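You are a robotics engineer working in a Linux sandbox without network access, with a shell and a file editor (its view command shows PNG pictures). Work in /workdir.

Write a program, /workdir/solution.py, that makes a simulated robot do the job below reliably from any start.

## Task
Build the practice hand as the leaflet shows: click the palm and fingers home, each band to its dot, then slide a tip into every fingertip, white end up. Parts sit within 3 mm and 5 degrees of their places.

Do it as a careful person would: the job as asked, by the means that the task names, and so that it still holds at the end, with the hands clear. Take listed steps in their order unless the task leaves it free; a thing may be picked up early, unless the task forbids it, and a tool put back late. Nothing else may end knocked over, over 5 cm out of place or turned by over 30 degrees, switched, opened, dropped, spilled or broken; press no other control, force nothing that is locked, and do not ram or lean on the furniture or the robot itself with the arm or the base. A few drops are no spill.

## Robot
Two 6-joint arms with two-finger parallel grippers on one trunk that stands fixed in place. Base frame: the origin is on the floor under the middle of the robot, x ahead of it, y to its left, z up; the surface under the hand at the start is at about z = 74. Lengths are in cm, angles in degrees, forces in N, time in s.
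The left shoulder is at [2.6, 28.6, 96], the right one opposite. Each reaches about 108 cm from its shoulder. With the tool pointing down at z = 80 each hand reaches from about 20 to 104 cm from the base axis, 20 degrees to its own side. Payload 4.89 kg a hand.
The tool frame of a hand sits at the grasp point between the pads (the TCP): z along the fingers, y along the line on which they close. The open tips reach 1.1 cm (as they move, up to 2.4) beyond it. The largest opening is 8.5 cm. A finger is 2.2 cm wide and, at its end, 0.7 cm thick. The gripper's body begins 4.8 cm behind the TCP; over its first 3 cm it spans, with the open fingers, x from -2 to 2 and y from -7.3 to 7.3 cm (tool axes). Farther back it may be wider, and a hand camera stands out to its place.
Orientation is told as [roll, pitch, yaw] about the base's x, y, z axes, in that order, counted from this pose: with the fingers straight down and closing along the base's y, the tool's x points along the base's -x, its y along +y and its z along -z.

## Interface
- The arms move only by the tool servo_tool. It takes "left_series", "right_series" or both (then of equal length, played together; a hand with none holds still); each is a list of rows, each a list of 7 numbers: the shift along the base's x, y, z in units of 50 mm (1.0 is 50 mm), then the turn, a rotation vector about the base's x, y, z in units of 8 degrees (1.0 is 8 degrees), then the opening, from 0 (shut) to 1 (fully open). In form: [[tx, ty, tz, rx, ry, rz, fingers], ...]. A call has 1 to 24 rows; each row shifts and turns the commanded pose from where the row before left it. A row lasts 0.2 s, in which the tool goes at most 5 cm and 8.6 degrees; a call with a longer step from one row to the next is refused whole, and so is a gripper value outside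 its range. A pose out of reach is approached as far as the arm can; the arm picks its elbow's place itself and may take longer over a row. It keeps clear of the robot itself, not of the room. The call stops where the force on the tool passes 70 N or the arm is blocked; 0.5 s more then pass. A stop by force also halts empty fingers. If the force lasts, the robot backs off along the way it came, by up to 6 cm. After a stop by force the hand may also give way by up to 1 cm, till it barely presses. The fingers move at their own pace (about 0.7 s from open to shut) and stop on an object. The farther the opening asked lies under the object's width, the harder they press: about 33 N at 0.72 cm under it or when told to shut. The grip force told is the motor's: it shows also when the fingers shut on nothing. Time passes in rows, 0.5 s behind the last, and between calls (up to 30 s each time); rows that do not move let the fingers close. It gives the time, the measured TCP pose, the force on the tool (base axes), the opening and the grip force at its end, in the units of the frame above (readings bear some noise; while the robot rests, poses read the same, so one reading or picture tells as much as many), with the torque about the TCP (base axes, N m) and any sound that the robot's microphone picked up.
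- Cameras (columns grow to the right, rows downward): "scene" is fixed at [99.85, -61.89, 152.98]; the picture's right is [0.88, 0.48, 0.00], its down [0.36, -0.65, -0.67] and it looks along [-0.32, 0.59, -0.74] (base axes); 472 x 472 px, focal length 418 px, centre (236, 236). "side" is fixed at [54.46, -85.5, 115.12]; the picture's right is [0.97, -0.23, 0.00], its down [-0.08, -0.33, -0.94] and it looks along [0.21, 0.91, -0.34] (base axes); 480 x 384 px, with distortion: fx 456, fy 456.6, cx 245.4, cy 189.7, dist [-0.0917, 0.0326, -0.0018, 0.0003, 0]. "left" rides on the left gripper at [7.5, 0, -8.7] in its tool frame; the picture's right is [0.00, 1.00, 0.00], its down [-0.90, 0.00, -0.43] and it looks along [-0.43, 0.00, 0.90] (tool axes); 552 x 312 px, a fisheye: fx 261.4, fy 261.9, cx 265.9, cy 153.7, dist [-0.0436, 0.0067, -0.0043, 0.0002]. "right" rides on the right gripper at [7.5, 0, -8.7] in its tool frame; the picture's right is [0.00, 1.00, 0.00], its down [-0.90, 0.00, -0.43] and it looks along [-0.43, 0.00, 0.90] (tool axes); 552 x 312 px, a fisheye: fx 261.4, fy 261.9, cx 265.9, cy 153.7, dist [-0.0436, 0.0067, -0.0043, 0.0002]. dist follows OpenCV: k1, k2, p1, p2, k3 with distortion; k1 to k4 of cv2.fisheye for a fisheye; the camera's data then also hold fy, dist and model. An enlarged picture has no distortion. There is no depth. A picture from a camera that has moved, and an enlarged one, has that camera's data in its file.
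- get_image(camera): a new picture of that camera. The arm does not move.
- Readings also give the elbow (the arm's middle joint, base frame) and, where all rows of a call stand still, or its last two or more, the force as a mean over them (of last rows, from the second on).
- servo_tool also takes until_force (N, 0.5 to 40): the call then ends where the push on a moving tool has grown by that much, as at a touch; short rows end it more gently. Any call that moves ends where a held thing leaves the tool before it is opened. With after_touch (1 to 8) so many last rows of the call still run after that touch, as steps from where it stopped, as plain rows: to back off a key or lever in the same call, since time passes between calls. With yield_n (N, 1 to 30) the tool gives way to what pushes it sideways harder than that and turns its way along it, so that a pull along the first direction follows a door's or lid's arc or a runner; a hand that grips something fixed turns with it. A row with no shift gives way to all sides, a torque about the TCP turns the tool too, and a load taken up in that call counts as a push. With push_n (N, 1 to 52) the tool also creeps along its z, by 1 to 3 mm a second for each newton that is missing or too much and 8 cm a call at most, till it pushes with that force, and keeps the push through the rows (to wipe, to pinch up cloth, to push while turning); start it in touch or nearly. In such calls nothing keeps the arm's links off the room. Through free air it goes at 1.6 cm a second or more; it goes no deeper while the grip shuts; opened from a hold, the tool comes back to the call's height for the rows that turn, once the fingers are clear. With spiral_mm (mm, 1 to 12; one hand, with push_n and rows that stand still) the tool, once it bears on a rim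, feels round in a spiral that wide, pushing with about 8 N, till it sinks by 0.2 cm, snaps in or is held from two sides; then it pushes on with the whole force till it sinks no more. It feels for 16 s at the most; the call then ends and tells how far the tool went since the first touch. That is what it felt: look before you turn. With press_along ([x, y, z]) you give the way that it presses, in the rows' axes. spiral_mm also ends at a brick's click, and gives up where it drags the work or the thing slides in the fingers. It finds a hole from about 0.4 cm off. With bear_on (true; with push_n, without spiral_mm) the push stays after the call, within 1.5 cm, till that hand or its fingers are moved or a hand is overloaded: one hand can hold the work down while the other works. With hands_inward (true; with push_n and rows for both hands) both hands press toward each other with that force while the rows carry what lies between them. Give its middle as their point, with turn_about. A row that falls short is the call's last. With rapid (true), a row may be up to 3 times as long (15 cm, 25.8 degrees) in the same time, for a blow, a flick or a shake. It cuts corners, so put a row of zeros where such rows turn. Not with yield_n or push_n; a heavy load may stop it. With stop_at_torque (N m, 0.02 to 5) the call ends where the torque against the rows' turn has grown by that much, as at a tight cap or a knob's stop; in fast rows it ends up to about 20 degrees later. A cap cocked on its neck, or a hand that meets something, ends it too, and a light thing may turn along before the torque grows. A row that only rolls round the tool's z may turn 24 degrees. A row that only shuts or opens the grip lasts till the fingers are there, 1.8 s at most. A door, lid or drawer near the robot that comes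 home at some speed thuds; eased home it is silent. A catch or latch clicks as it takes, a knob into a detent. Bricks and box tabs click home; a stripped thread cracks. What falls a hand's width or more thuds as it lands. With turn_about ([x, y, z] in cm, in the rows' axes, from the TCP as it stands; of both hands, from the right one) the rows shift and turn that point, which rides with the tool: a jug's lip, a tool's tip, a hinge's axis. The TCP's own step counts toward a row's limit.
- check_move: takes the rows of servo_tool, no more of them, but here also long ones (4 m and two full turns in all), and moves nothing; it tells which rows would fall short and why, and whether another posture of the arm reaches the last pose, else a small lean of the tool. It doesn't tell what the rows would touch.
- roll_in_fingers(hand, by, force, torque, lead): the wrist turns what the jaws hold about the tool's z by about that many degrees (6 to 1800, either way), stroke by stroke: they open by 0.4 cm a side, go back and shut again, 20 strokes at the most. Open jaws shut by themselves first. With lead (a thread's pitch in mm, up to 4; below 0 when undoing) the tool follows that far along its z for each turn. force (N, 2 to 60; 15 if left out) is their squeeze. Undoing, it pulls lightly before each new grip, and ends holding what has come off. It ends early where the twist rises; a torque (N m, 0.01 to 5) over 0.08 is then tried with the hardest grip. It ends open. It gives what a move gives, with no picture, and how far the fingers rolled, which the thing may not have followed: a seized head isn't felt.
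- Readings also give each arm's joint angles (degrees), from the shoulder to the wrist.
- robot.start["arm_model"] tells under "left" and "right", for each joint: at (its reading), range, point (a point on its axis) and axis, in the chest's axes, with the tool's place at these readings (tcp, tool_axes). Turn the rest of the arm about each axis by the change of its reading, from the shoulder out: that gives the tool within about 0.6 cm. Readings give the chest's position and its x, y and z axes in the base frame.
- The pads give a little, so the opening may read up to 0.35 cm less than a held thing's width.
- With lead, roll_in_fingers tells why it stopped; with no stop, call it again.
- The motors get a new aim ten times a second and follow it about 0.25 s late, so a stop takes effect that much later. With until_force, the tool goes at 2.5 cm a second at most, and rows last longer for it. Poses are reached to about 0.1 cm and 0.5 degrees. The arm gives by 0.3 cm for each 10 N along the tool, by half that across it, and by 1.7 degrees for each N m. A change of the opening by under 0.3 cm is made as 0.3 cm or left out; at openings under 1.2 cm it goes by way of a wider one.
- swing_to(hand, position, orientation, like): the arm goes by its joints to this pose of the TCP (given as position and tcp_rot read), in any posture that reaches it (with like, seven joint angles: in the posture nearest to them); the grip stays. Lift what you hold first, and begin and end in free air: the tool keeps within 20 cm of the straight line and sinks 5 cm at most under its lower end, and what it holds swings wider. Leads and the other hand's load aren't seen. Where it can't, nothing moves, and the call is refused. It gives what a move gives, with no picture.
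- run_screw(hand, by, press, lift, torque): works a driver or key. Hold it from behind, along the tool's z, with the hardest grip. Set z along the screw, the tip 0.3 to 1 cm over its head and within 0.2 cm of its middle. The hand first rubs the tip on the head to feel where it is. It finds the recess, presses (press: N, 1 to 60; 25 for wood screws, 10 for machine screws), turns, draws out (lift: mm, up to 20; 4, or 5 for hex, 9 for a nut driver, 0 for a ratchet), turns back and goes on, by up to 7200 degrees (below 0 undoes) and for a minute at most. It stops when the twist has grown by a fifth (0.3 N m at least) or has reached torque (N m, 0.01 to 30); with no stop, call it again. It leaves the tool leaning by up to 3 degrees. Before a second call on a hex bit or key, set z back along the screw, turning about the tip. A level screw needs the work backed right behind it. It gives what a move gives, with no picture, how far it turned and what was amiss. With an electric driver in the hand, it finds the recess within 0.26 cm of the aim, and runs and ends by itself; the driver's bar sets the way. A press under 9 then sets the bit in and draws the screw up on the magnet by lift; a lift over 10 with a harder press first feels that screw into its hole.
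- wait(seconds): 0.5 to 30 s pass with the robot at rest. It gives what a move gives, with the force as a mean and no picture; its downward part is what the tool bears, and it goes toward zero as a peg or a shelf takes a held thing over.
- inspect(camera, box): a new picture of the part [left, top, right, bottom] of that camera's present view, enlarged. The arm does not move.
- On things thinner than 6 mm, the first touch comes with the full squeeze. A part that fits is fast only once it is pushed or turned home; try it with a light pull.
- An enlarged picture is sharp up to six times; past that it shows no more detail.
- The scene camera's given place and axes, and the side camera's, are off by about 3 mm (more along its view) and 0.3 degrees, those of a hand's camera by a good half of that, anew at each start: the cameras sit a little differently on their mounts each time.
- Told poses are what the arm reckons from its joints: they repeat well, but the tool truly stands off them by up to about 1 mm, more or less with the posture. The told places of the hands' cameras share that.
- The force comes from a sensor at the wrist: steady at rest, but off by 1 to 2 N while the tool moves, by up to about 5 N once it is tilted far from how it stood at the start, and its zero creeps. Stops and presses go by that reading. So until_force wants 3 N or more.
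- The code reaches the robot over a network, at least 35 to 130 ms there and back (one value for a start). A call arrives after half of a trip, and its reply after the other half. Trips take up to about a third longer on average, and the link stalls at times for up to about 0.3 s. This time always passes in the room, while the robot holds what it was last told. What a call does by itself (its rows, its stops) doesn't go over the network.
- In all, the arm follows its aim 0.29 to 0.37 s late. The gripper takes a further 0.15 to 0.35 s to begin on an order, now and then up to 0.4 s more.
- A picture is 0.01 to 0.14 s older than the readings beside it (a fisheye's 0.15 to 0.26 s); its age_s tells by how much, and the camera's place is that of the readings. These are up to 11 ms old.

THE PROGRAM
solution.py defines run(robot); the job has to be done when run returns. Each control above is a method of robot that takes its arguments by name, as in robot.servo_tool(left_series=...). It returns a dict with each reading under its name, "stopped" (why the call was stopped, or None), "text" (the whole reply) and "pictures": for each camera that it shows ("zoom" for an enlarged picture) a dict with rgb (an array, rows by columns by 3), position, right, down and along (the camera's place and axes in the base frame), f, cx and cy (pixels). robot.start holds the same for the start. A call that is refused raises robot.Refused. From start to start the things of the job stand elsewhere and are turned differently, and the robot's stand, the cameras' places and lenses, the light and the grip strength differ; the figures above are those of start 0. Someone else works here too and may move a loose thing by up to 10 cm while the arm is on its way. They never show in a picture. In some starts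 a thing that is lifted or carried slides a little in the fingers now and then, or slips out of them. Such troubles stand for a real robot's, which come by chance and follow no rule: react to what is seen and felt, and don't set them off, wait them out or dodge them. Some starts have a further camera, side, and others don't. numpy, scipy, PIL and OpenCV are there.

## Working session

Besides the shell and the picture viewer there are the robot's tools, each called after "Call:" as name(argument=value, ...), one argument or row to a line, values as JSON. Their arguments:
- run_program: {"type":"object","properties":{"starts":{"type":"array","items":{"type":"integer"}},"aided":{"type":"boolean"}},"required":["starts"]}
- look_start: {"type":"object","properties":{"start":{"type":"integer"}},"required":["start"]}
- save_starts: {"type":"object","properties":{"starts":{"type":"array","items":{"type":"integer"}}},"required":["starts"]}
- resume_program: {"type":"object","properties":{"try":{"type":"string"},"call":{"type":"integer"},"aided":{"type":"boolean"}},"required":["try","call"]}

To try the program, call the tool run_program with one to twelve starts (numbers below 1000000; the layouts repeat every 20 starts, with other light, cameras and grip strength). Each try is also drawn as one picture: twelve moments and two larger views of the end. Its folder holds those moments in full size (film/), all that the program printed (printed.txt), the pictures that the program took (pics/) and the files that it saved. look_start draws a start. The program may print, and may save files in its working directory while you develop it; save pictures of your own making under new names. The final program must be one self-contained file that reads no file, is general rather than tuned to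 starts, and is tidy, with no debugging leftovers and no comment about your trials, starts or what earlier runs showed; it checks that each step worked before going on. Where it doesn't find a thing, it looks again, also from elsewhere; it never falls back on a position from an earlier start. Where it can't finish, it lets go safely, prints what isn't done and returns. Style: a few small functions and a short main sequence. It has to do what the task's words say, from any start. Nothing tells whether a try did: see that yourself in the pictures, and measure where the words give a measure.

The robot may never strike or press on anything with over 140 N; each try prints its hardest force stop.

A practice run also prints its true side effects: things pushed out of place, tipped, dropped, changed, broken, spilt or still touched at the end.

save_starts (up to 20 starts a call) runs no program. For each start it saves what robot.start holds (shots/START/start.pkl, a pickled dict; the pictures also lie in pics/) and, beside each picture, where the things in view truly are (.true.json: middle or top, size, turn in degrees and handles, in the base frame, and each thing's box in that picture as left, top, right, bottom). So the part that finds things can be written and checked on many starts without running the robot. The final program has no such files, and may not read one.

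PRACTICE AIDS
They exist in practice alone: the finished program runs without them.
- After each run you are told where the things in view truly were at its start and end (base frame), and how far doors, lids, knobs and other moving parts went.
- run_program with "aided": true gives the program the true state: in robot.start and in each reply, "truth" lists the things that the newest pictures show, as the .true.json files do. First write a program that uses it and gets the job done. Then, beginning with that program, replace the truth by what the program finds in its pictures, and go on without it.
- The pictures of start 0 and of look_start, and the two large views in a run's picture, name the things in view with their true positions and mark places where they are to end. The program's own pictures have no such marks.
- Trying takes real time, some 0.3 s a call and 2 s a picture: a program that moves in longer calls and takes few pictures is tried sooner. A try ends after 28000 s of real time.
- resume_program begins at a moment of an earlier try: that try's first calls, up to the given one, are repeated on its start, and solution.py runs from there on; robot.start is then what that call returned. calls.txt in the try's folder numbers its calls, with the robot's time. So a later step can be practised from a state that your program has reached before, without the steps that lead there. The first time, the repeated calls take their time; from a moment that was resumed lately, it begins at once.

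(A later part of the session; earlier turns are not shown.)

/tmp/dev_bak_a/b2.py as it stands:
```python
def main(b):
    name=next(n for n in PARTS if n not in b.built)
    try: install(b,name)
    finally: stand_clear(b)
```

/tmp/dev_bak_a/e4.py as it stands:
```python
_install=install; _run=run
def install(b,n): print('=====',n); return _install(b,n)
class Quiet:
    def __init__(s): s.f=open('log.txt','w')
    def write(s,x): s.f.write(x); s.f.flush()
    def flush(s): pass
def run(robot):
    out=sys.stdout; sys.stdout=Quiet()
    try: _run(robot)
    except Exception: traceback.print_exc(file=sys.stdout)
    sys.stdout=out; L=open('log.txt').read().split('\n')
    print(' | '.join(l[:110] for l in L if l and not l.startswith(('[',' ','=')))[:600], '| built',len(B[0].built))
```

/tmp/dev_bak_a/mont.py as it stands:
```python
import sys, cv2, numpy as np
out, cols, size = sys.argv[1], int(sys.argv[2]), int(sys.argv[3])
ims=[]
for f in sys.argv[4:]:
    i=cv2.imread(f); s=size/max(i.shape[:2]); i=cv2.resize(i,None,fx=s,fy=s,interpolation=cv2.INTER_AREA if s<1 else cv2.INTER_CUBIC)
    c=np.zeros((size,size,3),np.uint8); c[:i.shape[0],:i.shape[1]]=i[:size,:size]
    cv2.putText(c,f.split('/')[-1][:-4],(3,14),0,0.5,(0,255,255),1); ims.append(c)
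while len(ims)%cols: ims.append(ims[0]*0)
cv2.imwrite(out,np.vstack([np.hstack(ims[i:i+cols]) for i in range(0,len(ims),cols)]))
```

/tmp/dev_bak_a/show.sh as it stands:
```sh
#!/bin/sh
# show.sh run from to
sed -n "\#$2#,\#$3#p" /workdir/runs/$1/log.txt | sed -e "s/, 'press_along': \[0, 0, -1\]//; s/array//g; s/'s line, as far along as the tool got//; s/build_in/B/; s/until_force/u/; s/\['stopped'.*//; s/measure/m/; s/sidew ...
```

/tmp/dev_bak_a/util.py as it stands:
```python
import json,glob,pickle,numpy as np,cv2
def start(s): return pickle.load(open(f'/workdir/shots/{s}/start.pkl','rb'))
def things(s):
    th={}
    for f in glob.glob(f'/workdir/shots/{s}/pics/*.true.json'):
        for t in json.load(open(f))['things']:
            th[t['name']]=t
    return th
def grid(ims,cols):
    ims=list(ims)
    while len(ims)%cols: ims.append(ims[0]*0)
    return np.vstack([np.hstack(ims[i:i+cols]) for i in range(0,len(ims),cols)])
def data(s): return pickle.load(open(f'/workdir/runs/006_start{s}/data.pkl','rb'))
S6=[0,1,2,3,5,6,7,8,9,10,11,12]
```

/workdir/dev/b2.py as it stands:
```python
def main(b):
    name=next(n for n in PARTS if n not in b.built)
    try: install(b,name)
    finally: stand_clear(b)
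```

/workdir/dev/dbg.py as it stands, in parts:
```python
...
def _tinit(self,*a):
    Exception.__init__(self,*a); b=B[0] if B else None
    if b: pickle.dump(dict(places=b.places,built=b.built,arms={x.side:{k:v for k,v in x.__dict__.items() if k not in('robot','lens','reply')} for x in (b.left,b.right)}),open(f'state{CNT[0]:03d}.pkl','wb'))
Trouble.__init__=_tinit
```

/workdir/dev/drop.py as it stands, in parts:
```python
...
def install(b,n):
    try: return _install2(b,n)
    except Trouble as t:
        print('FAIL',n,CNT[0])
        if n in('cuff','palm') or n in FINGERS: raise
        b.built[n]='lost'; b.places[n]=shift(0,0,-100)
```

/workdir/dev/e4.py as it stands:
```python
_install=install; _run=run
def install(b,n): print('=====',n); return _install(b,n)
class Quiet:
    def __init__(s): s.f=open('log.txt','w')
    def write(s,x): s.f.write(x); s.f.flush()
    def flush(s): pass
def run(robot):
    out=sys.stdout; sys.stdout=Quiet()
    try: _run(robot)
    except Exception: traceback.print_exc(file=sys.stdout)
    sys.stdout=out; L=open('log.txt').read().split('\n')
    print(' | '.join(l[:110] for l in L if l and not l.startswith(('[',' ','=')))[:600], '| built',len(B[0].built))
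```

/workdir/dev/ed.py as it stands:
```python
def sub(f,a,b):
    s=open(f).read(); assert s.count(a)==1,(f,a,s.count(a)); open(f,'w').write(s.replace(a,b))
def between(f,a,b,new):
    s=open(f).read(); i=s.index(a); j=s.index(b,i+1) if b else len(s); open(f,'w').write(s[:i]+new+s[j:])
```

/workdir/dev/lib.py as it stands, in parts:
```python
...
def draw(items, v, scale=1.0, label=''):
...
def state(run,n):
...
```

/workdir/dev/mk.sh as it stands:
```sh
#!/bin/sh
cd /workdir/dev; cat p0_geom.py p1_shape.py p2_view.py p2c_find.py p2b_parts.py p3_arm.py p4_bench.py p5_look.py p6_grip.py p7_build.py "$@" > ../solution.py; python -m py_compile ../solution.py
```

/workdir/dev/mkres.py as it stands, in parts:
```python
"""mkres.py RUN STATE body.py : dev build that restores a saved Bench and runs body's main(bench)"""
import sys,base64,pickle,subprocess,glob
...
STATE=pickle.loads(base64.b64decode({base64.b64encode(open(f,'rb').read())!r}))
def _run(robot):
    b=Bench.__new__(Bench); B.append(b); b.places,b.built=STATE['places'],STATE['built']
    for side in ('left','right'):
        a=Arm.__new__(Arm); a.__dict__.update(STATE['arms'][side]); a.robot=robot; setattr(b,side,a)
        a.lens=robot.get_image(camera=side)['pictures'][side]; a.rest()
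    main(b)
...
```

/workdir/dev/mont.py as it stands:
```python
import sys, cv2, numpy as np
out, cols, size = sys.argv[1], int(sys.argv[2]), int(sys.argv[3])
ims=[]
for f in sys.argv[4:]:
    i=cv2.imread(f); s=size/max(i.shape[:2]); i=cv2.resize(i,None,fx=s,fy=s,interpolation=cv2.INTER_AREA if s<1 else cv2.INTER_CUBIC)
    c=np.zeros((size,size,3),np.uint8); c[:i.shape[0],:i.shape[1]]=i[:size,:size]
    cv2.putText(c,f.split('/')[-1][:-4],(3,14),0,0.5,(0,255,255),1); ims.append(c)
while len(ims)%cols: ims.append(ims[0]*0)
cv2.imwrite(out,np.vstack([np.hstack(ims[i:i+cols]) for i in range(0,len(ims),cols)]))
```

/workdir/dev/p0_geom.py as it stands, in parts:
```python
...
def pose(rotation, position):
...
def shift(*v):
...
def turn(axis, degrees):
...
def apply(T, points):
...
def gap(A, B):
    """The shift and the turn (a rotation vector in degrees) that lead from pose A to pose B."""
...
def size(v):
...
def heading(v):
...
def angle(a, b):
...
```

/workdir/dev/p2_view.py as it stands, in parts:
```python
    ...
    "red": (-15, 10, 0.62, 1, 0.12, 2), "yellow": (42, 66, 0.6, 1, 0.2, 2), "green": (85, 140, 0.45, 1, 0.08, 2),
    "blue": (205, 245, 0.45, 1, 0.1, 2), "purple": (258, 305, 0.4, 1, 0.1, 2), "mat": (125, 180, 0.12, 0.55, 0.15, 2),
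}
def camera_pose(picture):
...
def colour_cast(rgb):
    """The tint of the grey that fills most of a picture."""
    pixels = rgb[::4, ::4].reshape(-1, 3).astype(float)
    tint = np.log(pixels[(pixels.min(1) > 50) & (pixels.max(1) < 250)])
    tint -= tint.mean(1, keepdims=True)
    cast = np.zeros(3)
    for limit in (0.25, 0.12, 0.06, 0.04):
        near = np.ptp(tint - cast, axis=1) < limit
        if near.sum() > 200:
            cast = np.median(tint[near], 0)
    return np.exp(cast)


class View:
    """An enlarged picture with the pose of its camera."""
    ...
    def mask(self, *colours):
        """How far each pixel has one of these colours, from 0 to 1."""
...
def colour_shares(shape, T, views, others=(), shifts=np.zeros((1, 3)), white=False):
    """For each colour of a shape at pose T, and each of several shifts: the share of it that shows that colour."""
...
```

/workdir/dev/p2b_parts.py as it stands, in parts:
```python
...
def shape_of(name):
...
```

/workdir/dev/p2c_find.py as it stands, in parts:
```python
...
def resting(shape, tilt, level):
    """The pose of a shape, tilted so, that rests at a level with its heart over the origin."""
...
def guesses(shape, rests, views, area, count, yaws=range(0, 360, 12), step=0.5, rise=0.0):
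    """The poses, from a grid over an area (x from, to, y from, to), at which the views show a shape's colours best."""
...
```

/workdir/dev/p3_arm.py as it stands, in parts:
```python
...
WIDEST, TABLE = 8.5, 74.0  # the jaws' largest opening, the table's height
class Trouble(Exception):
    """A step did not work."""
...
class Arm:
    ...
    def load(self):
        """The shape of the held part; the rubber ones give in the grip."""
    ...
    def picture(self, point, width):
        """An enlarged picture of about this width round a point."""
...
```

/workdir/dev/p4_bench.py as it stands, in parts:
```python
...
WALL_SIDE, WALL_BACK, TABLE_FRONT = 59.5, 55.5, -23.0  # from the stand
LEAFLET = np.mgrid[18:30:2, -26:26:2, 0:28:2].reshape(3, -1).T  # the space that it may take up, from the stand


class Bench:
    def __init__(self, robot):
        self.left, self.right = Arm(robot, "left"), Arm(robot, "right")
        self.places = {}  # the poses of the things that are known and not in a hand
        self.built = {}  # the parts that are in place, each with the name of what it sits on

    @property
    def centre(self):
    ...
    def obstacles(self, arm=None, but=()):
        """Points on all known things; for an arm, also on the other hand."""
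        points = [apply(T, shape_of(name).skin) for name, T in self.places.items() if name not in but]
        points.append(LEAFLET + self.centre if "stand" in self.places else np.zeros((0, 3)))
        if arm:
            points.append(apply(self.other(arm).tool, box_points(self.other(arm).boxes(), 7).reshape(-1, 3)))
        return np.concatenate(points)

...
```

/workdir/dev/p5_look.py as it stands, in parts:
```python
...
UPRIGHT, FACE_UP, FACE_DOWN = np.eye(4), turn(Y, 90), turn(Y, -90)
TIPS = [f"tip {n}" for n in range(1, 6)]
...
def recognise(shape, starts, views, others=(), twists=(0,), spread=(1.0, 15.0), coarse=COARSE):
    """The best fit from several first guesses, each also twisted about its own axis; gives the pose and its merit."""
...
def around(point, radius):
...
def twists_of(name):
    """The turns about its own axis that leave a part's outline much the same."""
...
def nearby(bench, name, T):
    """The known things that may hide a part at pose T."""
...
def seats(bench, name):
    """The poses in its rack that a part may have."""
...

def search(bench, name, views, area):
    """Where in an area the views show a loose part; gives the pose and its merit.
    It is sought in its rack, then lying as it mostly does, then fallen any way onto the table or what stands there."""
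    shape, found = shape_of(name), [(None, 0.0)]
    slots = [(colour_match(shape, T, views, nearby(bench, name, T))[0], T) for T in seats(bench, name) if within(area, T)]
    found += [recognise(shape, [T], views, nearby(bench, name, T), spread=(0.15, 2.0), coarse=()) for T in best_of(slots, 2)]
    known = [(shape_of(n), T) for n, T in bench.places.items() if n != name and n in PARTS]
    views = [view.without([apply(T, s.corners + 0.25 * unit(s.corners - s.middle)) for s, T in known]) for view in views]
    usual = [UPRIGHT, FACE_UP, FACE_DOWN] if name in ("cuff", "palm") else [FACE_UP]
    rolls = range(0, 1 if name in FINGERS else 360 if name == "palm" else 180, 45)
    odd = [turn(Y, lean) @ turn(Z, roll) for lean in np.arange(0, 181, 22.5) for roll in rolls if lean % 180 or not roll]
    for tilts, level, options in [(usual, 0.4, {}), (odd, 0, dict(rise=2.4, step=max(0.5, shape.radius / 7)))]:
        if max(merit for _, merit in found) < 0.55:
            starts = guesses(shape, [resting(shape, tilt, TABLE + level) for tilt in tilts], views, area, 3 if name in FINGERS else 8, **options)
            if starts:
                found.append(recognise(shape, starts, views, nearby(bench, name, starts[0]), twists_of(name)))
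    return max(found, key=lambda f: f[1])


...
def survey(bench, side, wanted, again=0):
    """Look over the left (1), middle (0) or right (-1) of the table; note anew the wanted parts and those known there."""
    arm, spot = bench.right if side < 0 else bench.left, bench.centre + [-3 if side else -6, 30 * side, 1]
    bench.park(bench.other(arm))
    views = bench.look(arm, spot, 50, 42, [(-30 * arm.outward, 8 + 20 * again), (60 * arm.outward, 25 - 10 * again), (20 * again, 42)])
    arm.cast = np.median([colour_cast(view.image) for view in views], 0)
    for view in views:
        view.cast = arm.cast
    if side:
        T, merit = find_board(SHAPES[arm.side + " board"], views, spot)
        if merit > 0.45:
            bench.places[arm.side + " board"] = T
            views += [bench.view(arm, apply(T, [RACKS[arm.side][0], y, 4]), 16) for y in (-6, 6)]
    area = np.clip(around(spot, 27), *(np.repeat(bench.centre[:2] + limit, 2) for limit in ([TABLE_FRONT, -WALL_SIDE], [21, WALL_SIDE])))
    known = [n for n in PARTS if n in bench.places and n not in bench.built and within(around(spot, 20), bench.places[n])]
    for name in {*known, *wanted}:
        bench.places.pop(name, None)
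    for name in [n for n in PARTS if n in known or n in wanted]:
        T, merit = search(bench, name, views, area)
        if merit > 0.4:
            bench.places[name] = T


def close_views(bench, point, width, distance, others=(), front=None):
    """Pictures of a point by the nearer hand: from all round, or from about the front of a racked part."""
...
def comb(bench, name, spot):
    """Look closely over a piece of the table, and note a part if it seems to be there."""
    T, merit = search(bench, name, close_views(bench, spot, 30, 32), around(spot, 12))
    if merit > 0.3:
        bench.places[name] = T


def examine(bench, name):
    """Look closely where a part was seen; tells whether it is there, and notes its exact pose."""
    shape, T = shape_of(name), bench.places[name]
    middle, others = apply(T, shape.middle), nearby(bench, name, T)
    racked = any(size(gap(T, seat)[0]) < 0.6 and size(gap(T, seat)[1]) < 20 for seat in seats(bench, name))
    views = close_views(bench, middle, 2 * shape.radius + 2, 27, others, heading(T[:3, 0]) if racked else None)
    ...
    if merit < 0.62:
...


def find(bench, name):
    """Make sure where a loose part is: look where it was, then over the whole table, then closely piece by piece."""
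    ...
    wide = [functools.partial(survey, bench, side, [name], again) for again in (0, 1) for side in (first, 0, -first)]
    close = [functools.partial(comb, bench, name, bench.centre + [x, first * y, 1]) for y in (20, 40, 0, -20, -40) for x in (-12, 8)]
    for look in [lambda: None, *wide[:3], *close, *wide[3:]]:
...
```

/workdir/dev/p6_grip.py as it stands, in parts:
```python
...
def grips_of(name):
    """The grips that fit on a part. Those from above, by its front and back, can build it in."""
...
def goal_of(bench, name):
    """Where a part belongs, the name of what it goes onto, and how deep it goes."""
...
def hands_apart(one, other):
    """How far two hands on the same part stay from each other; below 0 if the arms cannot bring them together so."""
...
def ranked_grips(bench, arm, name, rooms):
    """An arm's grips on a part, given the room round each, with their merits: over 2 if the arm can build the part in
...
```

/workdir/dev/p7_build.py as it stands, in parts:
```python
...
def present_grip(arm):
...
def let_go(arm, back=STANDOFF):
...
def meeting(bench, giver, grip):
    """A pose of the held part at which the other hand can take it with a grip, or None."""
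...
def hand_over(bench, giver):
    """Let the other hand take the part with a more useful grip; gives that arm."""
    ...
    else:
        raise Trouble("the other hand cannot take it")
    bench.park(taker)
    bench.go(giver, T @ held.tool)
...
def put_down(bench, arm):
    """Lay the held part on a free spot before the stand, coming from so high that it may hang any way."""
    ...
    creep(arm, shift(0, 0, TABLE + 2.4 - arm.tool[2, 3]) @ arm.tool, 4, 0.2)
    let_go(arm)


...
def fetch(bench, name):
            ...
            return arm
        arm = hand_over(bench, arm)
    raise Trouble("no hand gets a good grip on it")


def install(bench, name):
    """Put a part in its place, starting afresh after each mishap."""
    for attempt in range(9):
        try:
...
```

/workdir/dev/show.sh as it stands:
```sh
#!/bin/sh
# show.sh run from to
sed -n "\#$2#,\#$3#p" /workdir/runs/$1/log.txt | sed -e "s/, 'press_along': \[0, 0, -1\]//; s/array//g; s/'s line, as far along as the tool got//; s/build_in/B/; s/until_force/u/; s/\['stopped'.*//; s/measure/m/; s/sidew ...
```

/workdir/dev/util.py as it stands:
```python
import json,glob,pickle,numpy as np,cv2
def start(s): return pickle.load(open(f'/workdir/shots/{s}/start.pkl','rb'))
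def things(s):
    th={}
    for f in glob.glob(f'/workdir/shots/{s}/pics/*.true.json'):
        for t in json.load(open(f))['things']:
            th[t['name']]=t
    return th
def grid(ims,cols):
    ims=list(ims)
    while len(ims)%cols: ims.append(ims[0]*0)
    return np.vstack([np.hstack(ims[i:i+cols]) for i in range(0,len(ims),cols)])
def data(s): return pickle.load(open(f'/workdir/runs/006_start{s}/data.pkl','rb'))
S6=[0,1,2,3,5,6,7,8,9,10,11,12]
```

View /workdir/v/a.jpg

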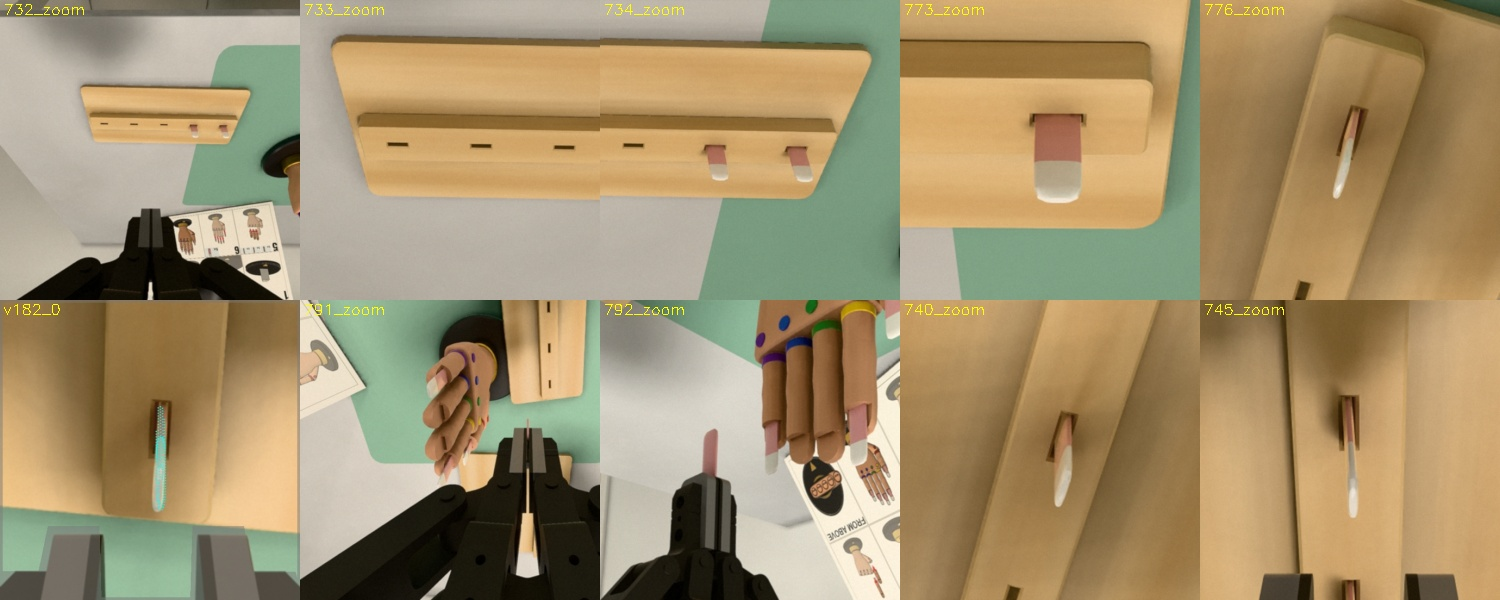

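```bash
cd /workdir/dev; ls ../shots | wc -l; ls ../shots/0 ../shots/0/pics; cat > x.py <<'E'
from lib import *
b=state('027_start82',210); g=b.left; n=g.holds; held=present_grip(g); print(n,held.tool,held.width)
gs=grips_of(n); r=[hands_apart(held,x)-0.1 for x in gs]
print(sorted([(round(a,2),x.builds,x.width) for a,x in zip(r,gs)])[::-1][:12])
R=ranked_grips(b,b.right,n,r); print(len(R),[(round(m,2),x.builds,round(angle(x.tool[:3,2],held.tool[:3,2]))) for m,x in R[:10]])
print([meeting(b,g,x) is not None for m,x in R[:10]], b.built)
E
python x.py
```

```text
20
../shots/0:
pics
start.pkl

../shots/0/pics:
000_left.json
000_left.png
000_left.true.json
000_right.json
000_right.png
000_right.true.json
000_scene.json
000_scene.png
000_scene.true.json
000_side.json
000_side.png
000_side.true.json
tip 4 [[ 0.343 -0.005  0.939 -2.548]
 [ 0.003 -1.    -0.006  0.016]
 [ 0.939  0.005 -0.343  0.907]
 [ 0.     0.     0.     1.   ]] 1.08
[(0.01, False, 1.1), (0.01, False, 1.1), (0.01, False, 1.1), (0.01, False, 1.1), (-0.03, False, 1.1), (-0.03, False, 1.1), (-0.03, False, 1.1), (-0.03, False, 1.1), (-0.04, False, 1.1), (-0.04, False, 1.1), (-0.04, False, 1.1), (-0.04, False, 1.1)]
0 []
[] {'cuff': 'stand', 'palm': 'stand', 'thumb': 'palm', 'index': 'palm', 'middle': 'palm', 'ring': 'palm', 'little': 'palm', 'tip 2': 'thumb', 'tip 1': 'little'}
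```

```bash
cd /workdir; python dev/mont.py v/a.jpg 5 300 $(for s in 0 1 2 3 4 5 6 7 8 9; do ls shots/$s/pics/*scene.png; done)
```

```text
(no output)
```

View /workdir/v/a.jpg

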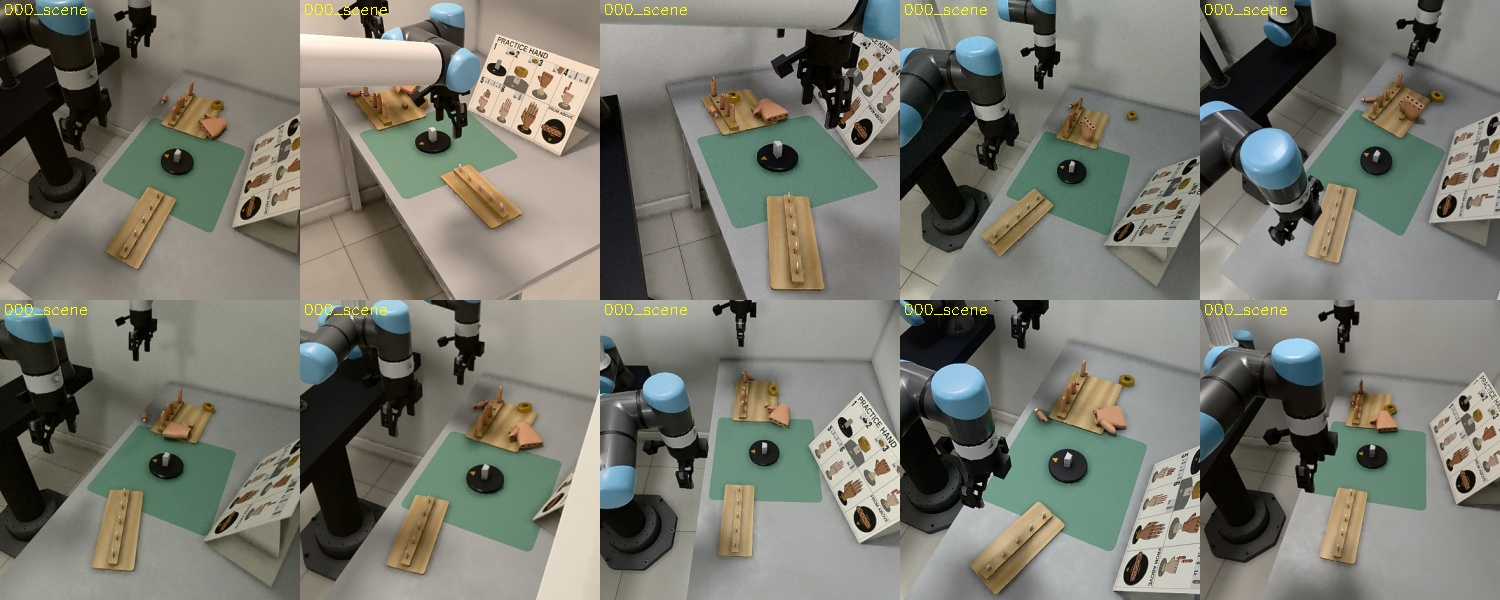

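```bash
cd /workdir/dev; ./show.sh 027_start81 "DROP ring .66" "===== little" | grep -v "insert/m\|check_built" | cut -c1-170 | head -70
```

```text
DROP ring [66. 21. 96.]
  t1066 insert left 2 {} went [-0.01  0.    0.01] at [66.19 21.07 95.81] F [-1.1 -0.5 -1.7] open 0.0 24.9 
ring: the left hand did not get to its place (dropped)
[117] recover/follow_stand merit 0.69 moved [ 0.02 -0.02  0.  ] [ 0.   -0.   -0.28] []
[118] pick/examine merit 0.81 moved [ 0.   -0.03 -0.05] [0.26 0.15 0.05] []
[119] pick/take/sw merit 0.80 moved [-0.04  0.04  0.14] []
  t1134 pick/take/creep left 12 {'u': 5} went [ 0.03 -0.01 -3.46] at [69.07 28.38 77.71] F [-0.9 -0.8 -1.2] open 3.2 0.0 
  t1135 pick/take left 2 {} went [0.   0.02 0.02] at [69.07 28.4  77.73] F [-0.9  0.  -1.5] open 1.16 35.5 
[120] pick/check_hold/sw merit 0.78 moved [-0.06  0.04  0.  ] [1.16]
DROP ring [ 68.  27. 100.]
  t1147 hand_over left 2 {} went [-0.01 -0.03 -0.05] at [68.32 26.79 99.74] F [-0.8 -1.  -1.4] open 0.0 27.8 
ring: the left hand did not get to its place (dropped)
[121] recover/follow_stand merit 0.69 moved [ 0.03 -0.04  0.  ] [ 0.   -0.   -0.29] []
[122] pick/examine merit 0.82 moved [ 0.04 -0.   -0.08] [ 0.55 -0.04 -0.22] []
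[123] pick/take/sw merit 0.80 moved [-0.05  0.02  0.11] []
  t1212 pick/take/creep left 12 {'u': 5} went [ 0.22  0.03 -3.49] at [64.56 28.71 79.21] F [-0.9 -1.1 -1.5] open 3.2 0.0 
  t1214 pick/take left 2 {} went [0.   0.   0.01] at [64.56 28.71 79.22] F [-1.  -0.9 -1.5] open 1.16 35.1 
[124] pick/check_hold/sw merit 0.27 moved [-0.07  0.08  0.09] [1.16]
[125] pick/check_hold/settle merit 0.31 moved [-0.06  0.1   0.08] [ 0.68 -0.1  -0.09] [1.16]
[126] pick/check_hold/settle merit 0.31 moved [-0.06  0.1   0.08] [ 0.68 -0.1  -0.09] [1.16]
ring: it does not sit in the jaws as it should
  t1237 recover/put_down/creep left 48 {'u': 4} went [ 0.07 -0.02 -6.95] at [60.47 -3.03 78.97] F [-0.9 -1.2 -0.5] open 1.16 34.9 stopped in row 14 (left hand):
[127] recover/follow_stand merit 0.70 moved [ 0.03 -0.03  0.  ] [ 0.   -0.   -0.37] []
[128] pick/examine merit 0.87 moved [ 0.03 -0.04 -0.2 ] [-0.84  0.81  0.02] []
[129] pick/take/sw merit 0.90 moved [0.   0.03 0.05] []
  t1327 pick/take/creep right 12 {'u': 5} went [-0.03 -0.03 -3.66] at [60.38 -4.01 76.79] F [-0.7 -1.8  0.5] open 3.17 0.1 
  t1329 pick/take right 2 {} went [-0.01  0.    0.  ] at [60.37 -4.01 76.79] F [-0.3 -1.8  0.7] open 1.16 34.7 
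[130] pick/check_hold/sw merit 0.88 moved [-0.    0.04  0.02] [1.16]
[131] hand_over/check_hold/sw merit 0.88 moved [ 0.01 -0.    0.07] [1.16]
[132] hand_over/take/settle merit 0.90 moved [ 0.01 -0.03  0.08] [0.06 0.2  0.14] [1.16]
[133] hand_over/take/settle merit 0.90 moved [ 0.01  0.05 -0.01] [0.06 0.21 0.14] [1.16]
[134] hand_over/take/sw merit 0.91 moved [-0.02 -0.02 -0.05] [1.16]
  t1355 hand_over/take/creep left 12 {'u': 5} went [ 0.03 -2.35 -2.5 ] at [59.51  7.12 84.45] F [-1.5 -2.5 -1.4] open 3.17 0.0 
  t1356 hand_over/take left 2 {} went [-0.07 -0.02  0.03] at [59.44  7.1  84.48] F [-2.4 -1.4 -0.4] open 1.16 34.6 
[135] hand_over/check_hold/sw merit 0.72 moved [ 0.   -0.01 -0.13] [1.16]
DROP ring [59.  7. 93.]
  t1370 insert left 2 {} went [ 0.01 -0.01 -0.03] at [59.46  7.08 93.45] F [-1.7 -2.5 -1.8] open 0.0 24.7 
ring: the left hand did not get to its place (dropped)
[136] recover/follow_stand merit 0.70 moved [ 0.03 -0.03  0.  ] [ 0.   -0.   -0.26] []
[137] pick merit 0.03 moved [ 0.02 -0.12  0.04] [-1.13 -0.09 -1.11] []
[138] pick merit 0.03 moved [ 0.06 -0.05  0.11] [-0.48 -1.68 -0.4 ] []
[139] pick merit 0.01 moved [-0.94 -0.41 -0.11] [ -28.67    6.81 -104.08] []
[140] pick merit 0.04 moved [ 0.12  0.16 -0.17] [ 2.47 -0.83  0.06] []
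[141] pick merit 0.03 moved [ 0.11 -0.04  0.13] [ 0.04 -1.69  0.12] []
[142] pick merit 0.18 moved [-0.2  -0.57 -0.46] [-121.85    8.21    8.69] []
[143] pick merit 0.17 moved [-0.19 -1.   -1.24] [108.05 -33.57  -3.79] []
[144] pick merit 0.17 moved [-0.04  0.12 -0.06] [ 8.02 -2.88  6.76] []
ring: it is not to be seen
[145] recover/follow_stand merit 0.64 moved [ 0.04 -0.01  0.  ] [-0.    0.01  7.41] []
[146] pick/examine merit 0.85 moved [-0.02 -0.01 -0.08] [ 4.52 -0.58  0.08] []
[147] pick/take/sw merit 0.91 moved [ 0.03  0.03 -0.05] []
  t1778 pick/take/creep right 12 {'u': 5} went [ 0.01  0.1  -3.46] at [55.69  3.68 76.91] F [ 0.  -1.3  0.5] open 3.23 0.1 
  t1780 pick/take right 2 {} went [ 0.   -0.01  0.  ] at [55.69  3.67 76.91] F [ 0.4 -2.1  1. ] open 1.16 34.5 
[148] pick/check_hold/sw merit 0.83 moved [-0.01 -0.09 -0.07] [1.16]
[149] hand_over/check_hold/sw merit 0.83 moved [ 0.02 -0.01  0.  ] [1.16]
[150] hand_over/take/settle merit 0.86 moved [ 0.06 -0.01  0.06] [-0.16 -0.2   0.31] [1.16]
[151] hand_over/take/settle merit 0.86 moved [ 0.06 -0.01  0.06] [-0.16 -0.2   0.31] [1.16]
[152] hand_over/take/sw merit 0.89 moved [ 0.04 -0.02  0.  ] [1.16]
  t1807 hand_over/take/creep left 12 {'u': 5} went [ 0.06 -2.34 -2.57] at [62.26  7.37 84.17] F [-1.  -2.2 -0.6] open 3.07 0.0 
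  t1808 hand_over/take left 2 {} went [-0.05 -0.03  0.02] at [62.21  7.34 84.19] F [-3.2 -3.6  0.3] open 1.29 34.7 
[153] hand_over/check_hold/sw merit 0.59 moved [-0.06 -0.09 -0.13] [1.16]
DROP ring [62.  7. 96.]
  t1824 insert left 2 {} went [0. 0. 0.] at [62.19  7.37 96.2 ] F [-0.2 -2.9 -1.1] open 0.0 28.3 
ring: the left hand did not get to its place (dropped)
[154] recover/follow_stand merit 0.69 moved [ 0.02 -0.01 -0.  ] [ 0.   -0.   -0.24] []
[155] pick/examine merit 0.86 moved [ 0.02 -0.01 -0.09] [-0.52  3.03  0.08] []
[156] pick/take/sw merit 0.81 moved [ 0.02  0.05 -0.01] []
  t1909 pick/take/creep right 12 {'u': 5} went [ 0.04  0.01 -3.47] at [60.95  2.89 76.93] F [ 0.3 -1.4  1.2] open 3.17 0.0 
  t1910 pick/take right 2 {} went [ 0.   -0.01  0.01] at [60.95  2.88 76.94] F [ 0.2 -1.8  1.5] open 1.16 35.2 
[157] pick/check_hold/sw merit 0.86 moved [ 0.03  0.01 -0.05] [1.16]
```

```bash
cd /workdir/dev; cat > ids.py <<'E'
import sys,glob,re
run,t0,t1=sys.argv[1],float(sys.argv[2]),float(sys.argv[3])
L=[l.split() for l in open(f'/workdir/runs/{run}/calls.txt') if 'inspect' in l]
fs=sorted(glob.glob(f'/workdir/runs/{run}/pics/*_zoom.png'),key=lambda f:int(f.split('/')[-1].split('_')[0]))
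print(' '.join(f for f,l in zip(fs,L[len(L)-len(fs):]) if t0<=float(l[1])<=t1))
E
python ids.py 027_start81 1370 1778 | wc -w; python mont.py ../v/a.jpg 10 150 $(python ids.py 027_start81 1370 1778 | tr ' ' '\n' | head -70)
```

```text
72
```

View /workdir/v/a.jpg

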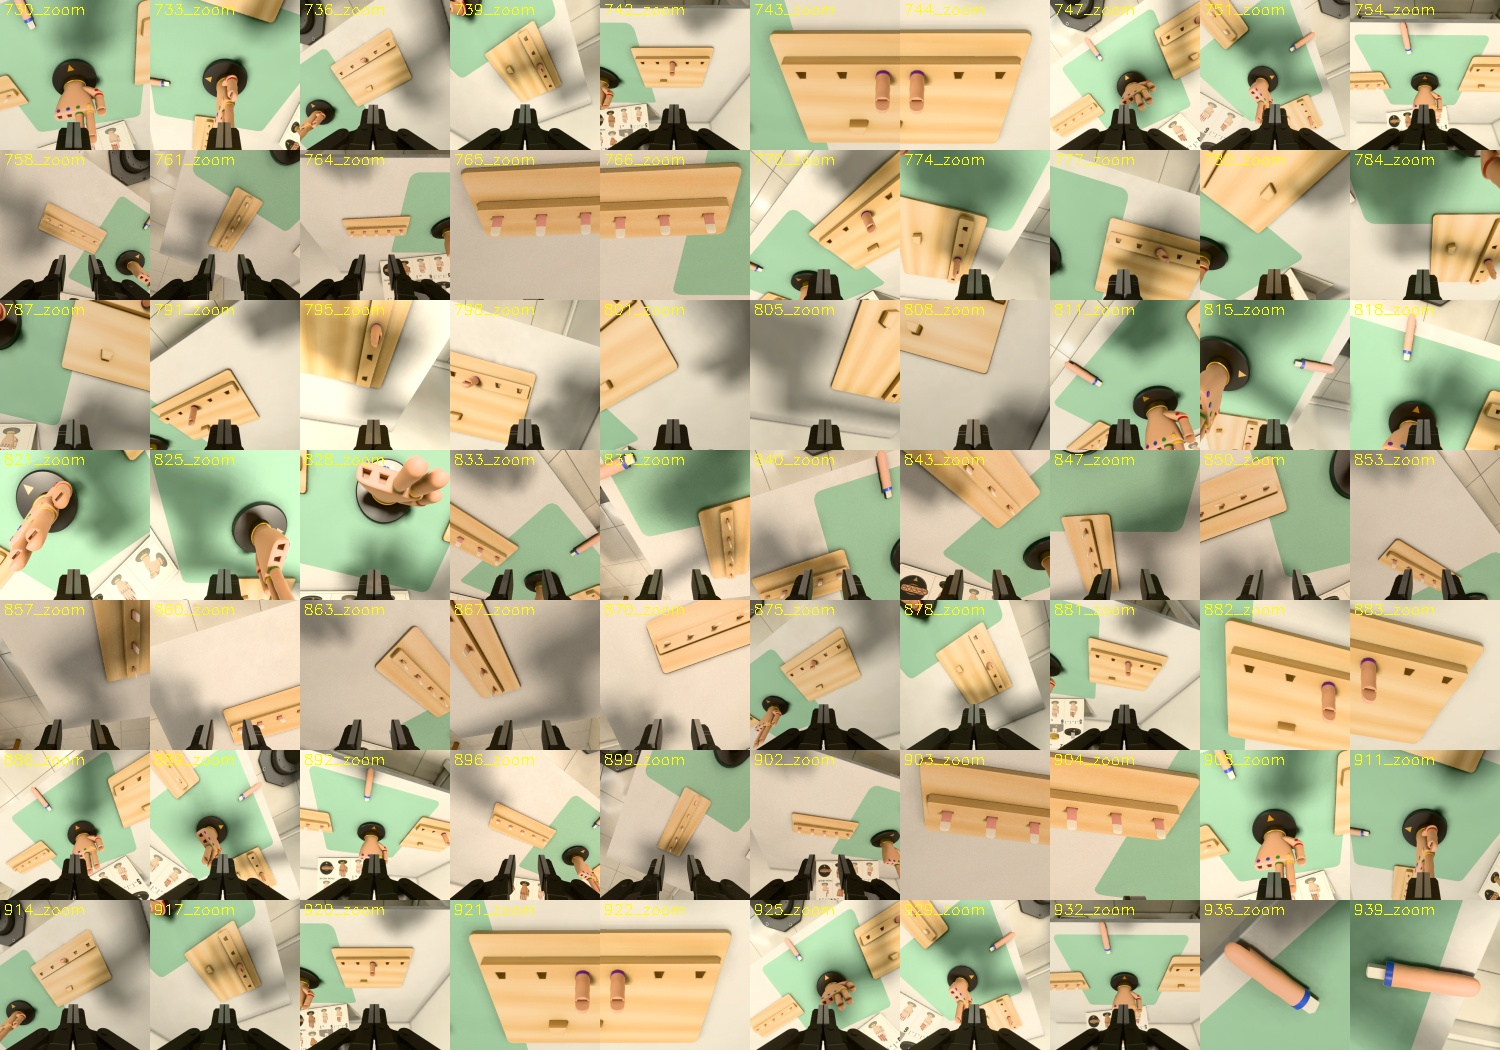

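```bash
cd /workdir/dev; cat >> lib.py <<'E'
def idviews(run,ids,arm):
    import json
    out=[]
    for i in ids:
        f=f'/workdir/runs/{run}/pics/{i:03d}_zoom.'; p=json.load(open(f+'json')); p['rgb']=cv2.imread(f+'png')[...,::-1]; out.append(View(p,shift(arm.bias)@camera_pose(p)@arm.lens_error,arm.cast))
    return out
E
ls ../runs/027_start81/state1[34]*; cat > x.py <<'E'
from lib import *
run='027_start81'; b=state(run,144); arm=b.left; n='ring'; sh=shape_of(n); print(arm.cast, list(b.places))
for S in ((747,751,754),(811,815,818),(886,889,892),(925,929,932),(736,739,742)):
    V=idviews(run,S,arm); c=np.median([colour_cast(v.image) for v in V],0)
    for v in V: v.cast=c
    T,m=search(b,n,V,around([58,4],12)); print(S,c,round(m,2),T is not None and T[:3,3], T is not None and colour_shares(sh,T,V).T)
    T=resting(sh,FACE_UP,TABLE+.4); G=guesses(sh,[T],V,around([58,4],12),3); print([g[:3,3] for g in G])
    if S[0]==811:
        rows=[np.hstack([cv2.resize(x,(300,300)) for v in V for x in (draw([(sh,g) for g in G[:1]],v),(np.dstack([v.mask('blue'),v.mask('skin'),v.mask('pink')])*255).astype(np.uint8))][:5])]
        cv2.imwrite('/workdir/v/a.jpg',rows[0])
E
python x.py
```

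```text
../runs/027_start81/state135.pkl
../runs/027_start81/state144.pkl
[0.943 1.159 0.914] ['stand', 'left board', 'right board', 'cuff', 'palm', 'thumb', 'index', 'middle', 'little', 'tip 1', 'tip 2', 'tip 3', 'tip 4', 'tip 5']
(747, 751, 754) [0.943 1.159 0.915] 0.05 [56.925  3.712 74.863] [[0.015 0.488]]
[array([57.18 ,  3.425, 75.304]), array([57.189,  2.545, 75.304]), array([56.127,  4.648, 75.304])]
(811, 815, 818) [0.941 1.162 0.915] 0.17 [56.903  3.73  74.877] [[0.056 0.63 ]]
[array([56.694,  4.005, 75.304]), array([56.66 ,  3.39 , 75.304]), array([56.655,  4.618, 75.304])]
(886, 889, 892) [0.943 1.159 0.914] 0.04 [56.91   3.724 74.868] [[0.012 0.464]]
[array([56.694,  4.005, 75.304]), array([56.66 ,  3.39 , 75.304]), array([56.565,  2.816, 75.304])]
(925, 929, 932) [1.074 1.03  0.911] 0.86 [56.913  3.754 74.825] [[0.6   0.603]]
[array([56.694,  3.505, 75.304]), array([56.655,  4.118, 75.304]), array([56.056,  4.686, 75.304])]
(736, 739, 742) [1.076 1.023 0.908] 0.0 False False
[]
```

View /workdir/v/a.jpg

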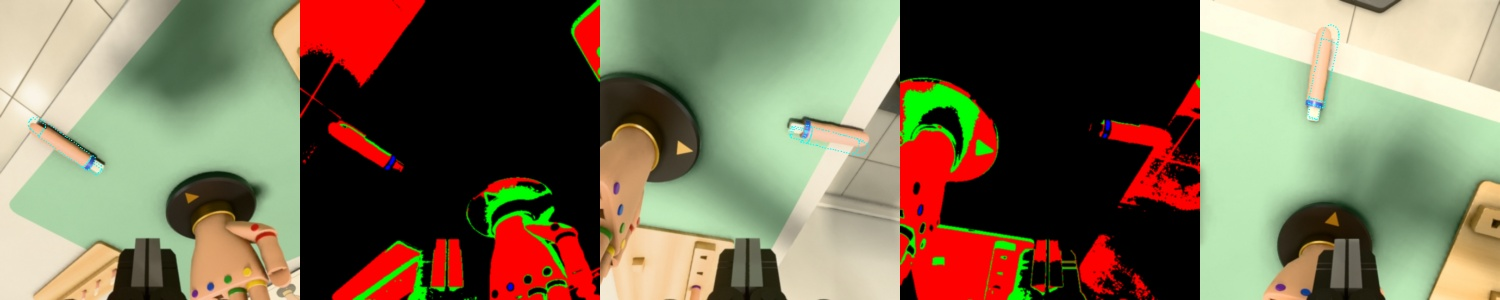

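```bash
cd /workdir/dev; cat > x.py <<'E'
from lib import *
import glob
C=[]
for s in range(20):
    st=start(s)
    C+=[colour_cast(st['pictures'][k]['rgb']) for k in ('left','right')]
C=np.log(C); print(C.min(0),C.max(0)); print(np.sort(C[:,1]))
E
python x.py; grep -n "mat" p*.py | grep -v "atch\|matrix\|mate" | cut -c1-120
```

```text
[-0.041 -0.014 -0.078] [0.067 0.034 0.025]
[-0.014 -0.004  0.001  0.002  0.002  0.003  0.004  0.004  0.005  0.007  0.007  0.007  0.009  0.01   0.01   0.011  0.011  0.012  0.013  0.014  0.014  0.015
  0.015  0.018  0.018  0.019  0.02   0.02   0.02   0.021  0.022  0.024  0.025  0.026  0.027  0.028  0.029  0.029  0.032  0.034]
p2_view.py:9:    "blue": (205, 245, 0.45, 1, 0.1, 2), "purple": (258, 305, 0.4, 1, 0.1, 2), "mat": (125, 180, 0.12, 0.55
```

```bash
cd /workdir/dev; python - <<'E'
from ed import *
sub('p2_view.py',' "mat": (125, 180, 0.12, 0.55, 0.15, 2),','')
sub('p2_view.py','''    """The tint of the grey that fills most of a picture."""''','''    """The tint of the grey that fills most of a picture beside the green mat."""''')
sub('p2_view.py','''near = np.ptp(tint - cast, axis=1) < limit''','''near = (np.ptp(tint - cast, axis=1) < limit) & (tint[:, 1] < 0.06)''')
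sub('p4_bench.py','''LEAFLET = np.mgrid[18:30:2, -26:26:2, 0:28:2].reshape(3, -1).T  # the space that it may take up, from the stand
''','''LEAFLET = np.mgrid[0:12:2, -26:26:2, 0:28:2].reshape(3, -1).T @ [X, Y, Z + X / 4]  # the space that it may take up, leaning back
''')
sub('p4_bench.py','''each with the name of what it sits on
''','''each with the name of what it sits on
        self.depth = 18.0  # how far behind the stand the leaflet begins at the earliest
''')
sub('p4_bench.py','LEAFLET + self.centre if','LEAFLET + self.centre + self.depth * X if')
sub('p5_look.py','[21, WALL_SIDE]','[24, WALL_SIDE]')
sub('p5_look.py','''def search(''','''def seat_of(bench, name, T):
    """The seat in which a part at pose T stands, or None."""
    return next((seat for seat in seats(bench, name) if size(gap(T, seat)[0]) < 1.2 and angle(T[:3, 2], Z) < 20), None)


def search(''')
sub('p5_look.py','around(spot, 12))','around(spot, 13))')
sub('p5_look.py','for x in (-12, 8)]','for x in (-12, 12)]')
between('p5_look.py','def examine(','def find(','''def levelled(T, seat):
    """A tip's pose set right by what bears it, since pictures tell little of a thin plate's lean:
    it stands square in its slot, or lies flat or on its edge."""
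    if seat is not None:
        return pose(seat[:3, :3], [*apply(T, 1.5 * Z)[:2], seat[2, 3]])
    roll = (heading(T[2]) + 45) % 90 - 45
    return T @ turn(Z, roll) if abs(T[2, 2]) < 0.5 and abs(roll) < 25 else T


def examine(bench, name):
    """Look closely where a part was seen; tells whether it is there, and notes its exact pose."""
    shape, T = shape_of(name), bench.places[name]
    middle, others, racked = apply(T, shape.middle), nearby(bench, name, T), seat_of(bench, name, T) is not None
    views = close_views(bench, middle, 2 * shape.radius + 2, 27, others, heading(T[:3, 0]) if racked else None)
    T, merit = recognise(shape, [T], views, others, (0,) if racked else twists_of(name), (0.3, 4.0), ())
    if merit < 0.62:
        T, merit = max([(T, merit), search(bench, name, views, around(middle, 5))], key=lambda f: f[1])
    if merit < 0.55 or racked and seat_of(bench, name, T) is None:
        del bench.places[name]
        return False
    bench.places[name] = levelled(T, seat_of(bench, name, T)) if name in TIPS else T
    if abs(middle[1] - bench.centre[1]) < 28:
        bench.depth = max(bench.depth, apply(T, shape.corners)[:, 0].max() + 3 - bench.centre[0])
    return True


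''')
sub('p5_look.py','''        if merit > 0.45:
            break
    else:
        raise Trouble("the stand is not to be seen")
    if size(gap(old''','''        if merit > (0.45 if size(gap(old, T)[0]) > 0.25 else 0.25):
            break
    else:
        raise Trouble("the stand is not to be seen")
    if size(gap(old''')
sub('p7_build.py','''    else:
        raise Trouble("the other hand cannot take it")''','''    else:
        put_down(bench, giver)
        raise Trouble("the other hand cannot take it")''')
sub('p7_build.py','''4, 0.2)
    let_go(arm)''','''4, 0.2)
    bench.places[arm.holds] = arm.tool @ arm.in_hand
    let_go(arm)''')
sub('p7_build.py','''        arm = hand_over(bench, arm)
    raise''','''        arm = hand_over(bench, arm)
    put_down(bench, arm)
    raise''')
sub('p7_build.py','range(9)','range(15)')
sub('dbg.py','pickle.dump(dict(places=b.places,','pickle.dump(dict(depth=b.depth,places=b.places,')
sub('mkres.py',"b.places,b.built=STATE['places'],STATE['built']","b.places,b.built,b.depth=STATE['places'],STATE['built'],STATE.get('depth',18.)")
sub('drop.py',"b.built[n]='lost'; b.places[n]=shift(0,0,-100)","b.built[n]=goal_of(b,n)[1]; b.places[n]=shift(0,0,-100)\n        for a in (b.left,b.right):\n            if a.holds: put_down(b,a); b.places[n]=shift(0,0,-100)")
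E
cat t_p.py; tail -2 ../runs/027_start82/calls.txt; tail -1 ../runs/027_start83/calls.txt; ls ../runs/027_start8[23]/state* | tail -30 | xargs -n1 basename | tr '\n' ' '
```

```text
from lib import *
import sys
P=pickle.load(open('places20.pkl','rb'))
for s in sorted(P) if len(sys.argv)<2 else map(int,sys.argv[1:]):
    b=Bench(FakeRobot(s)); b.places=dict(P[s]); line=f'{s:2d} '; t=time.time()
    for n in ['cuff','palm',*FINGERS,*TIPS]:
        if n in TIPS: n=next_tip(b)
        sc,arm,g=best_pick(b,n); G,base,_=goal_of(b,n)
        if g is None: line+=f'{n}:NONE '; del b.places[n]
        else:
            T=b.places[n]@g.tool; r=b.room(hand_boxes(g.opening,g.width),T,b.obstacles(but=[n])); del b.places[n]
            line+=f'{n[:3]}:{arm.side[0]}'+(f'(w{g.width:.1f} r{r:.2f})' if r<.5 else '')
            for k in range(4):
                m=build_merit(b,arm,n,g.tool,g.width,b.obstacles())
                if m: line+=f' {m:.2f}'+(f'/{angle(g.tool[:3,2],-Z):.0f}' if angle(g.tool[:3,2],-Z)>1 else '')+' | '; break
                arm.holds,arm.in_hand,arm.opening=n,inverse(g.tool),g.width; tk=b.other(arm); held=g._replace(opening=min(8.5,g.width+1.1)); ok=None
                for _,h in ranked_grips(b,tk,n,[hands_apart(held,x)-.1 for x in grips_of(n)])[:60]:
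                    ok=meeting(b,arm,h)
                    if ok is not None: break
                arm.holds=None
                if ok is None: line+=' NOMEET '; break
                line+=f'>{tk.side[0]}({hands_apart(held,h):.1f},z{ok[2,3]-74:.0f})'; arm,g=tk,h
        b.places[n]=G; b.built[n]=base
    print(line,round(time.time()-t),flush=True)
1089 2255.3 s wait
1090 2255.4 s inspect
261 693.9 s servo_tool
state017.pkl state119.pkl state122.pkl state138.pkl state142.pkl state148.pkl state171.pkl state174.pkl state185.pkl state189.pkl state201.pkl state207.pkl state208.pkl state209.pkl state210.pkl state003.pkl state007.pkl state009.pkl state011.pkl state013.pkl state015.pkl state017.pkl state019.pkl state021.pkl 
```

```bash
cd /workdir/dev; sed -i 's/for n in PARTS if n not in b.built/for n in ["cuff",*PARTS] if n not in b.built/' b2.py; python mkres.py 027_start83 last b2.py
```

```text
/workdir/runs/027_start83/state021.pkl
```

Call:
resume_program(
  try="027_start83",
  call=261,
)

```text
start 83: the program ran to its end; ended at 783 s after 45 calls; force stops 0; side effects: none; picture: runs/028_start83/film.png
truly, at the start (base frame, cm): hand stand middle [73.3, 14.0, 77.1], turned -90.0 degrees; gold wrist cuff middle [89.8, 59.6, 75.1], turned -89.0 degrees; long french tip middle [66.3, -4.4, 77.0], turned -111.0 degrees; long french tip middle [64.6, -9.1, 77.0], turned -111.0 degrees; long french tip middle [62.9, -13.8, 77.0], turned -111.0 degrees; long french tip middle [61.1, -18.5, 77.0], turned -111.0 degrees; long french tip middle [59.2, -23.1, 77.0], turned -111.0 degrees; practice palm middle [72.2, 36.2, 79.7], turned -40.0 degrees; practice thumb middle [59.5, 55.7, 75.8], turned 66.0 degrees; index finger middle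 [63.8, 33.2, 79.4], turned -90.0 degrees; middle finger middle [63.8, 38.2, 79.8], turned -90.0 degrees; ring finger middle [63.8, 53.2, 79.5], turned -90.0 degrees; little finger middle [63.8, 43.2, 78.7], turned -90.0 degrees; right practice hand parts board middle [62.8, -13.8, 75.1], turned -111.0 degrees; left practice hand parts board middle [69.3, 43.2, 75.3], turned -90.0 degrees
truly, at the end (base frame, cm): hand stand middle [73.3, 14.0, 77.1], turned -90.0 degrees; gold wrist cuff middle [73.3, 14.0, 76.7], turned 90.0 degrees; long french tip middle [66.3, -4.4, 77.0], turned -111.0 degrees; long french tip middle [64.6, -9.1, 77.0], turned -111.0 degrees; long french tip middle [62.9, -13.8, 77.0], turned -111.0 degrees; long french tip middle [61.1, -18.5, 77.0], turned -111.0 degrees; long french tip middle [59.2, -23.1, 77.0], turned -111.0 degrees; practice palm middle [72.2, 36.2, 79.7], turned -40.0 degrees; practice thumb middle [59.5, 55.7, 75.8], turned 66.0 degrees; index finger middle [63.8, 33.2, 79.4], turned -90.0 degrees; middle finger middle [63.8, 38.2, 79.8], turned -90.0 degrees; ring finger middle [63.8, 53.2, 79.5], turned -90.0 degrees; little finger middle [63.8, 43.2, 78.7], turned -90.0 degrees; left practice hand parts board middle [69.3, 43.2, 75.3], turned -90.0 degrees; right practice hand parts board middle [62.8, -13.8, 75.1], turned -111.0 degrees
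 | built 1
```

```bash
cd /workdir/dev; python mont.py ../v/a.jpg 4 380 $(python ids.py 027_start83 100 160 | cut -d' ' -f1-4) $(ls ../runs/028_start83/pics/*_zoom.png | head -4)
```

```text
(no output)
```

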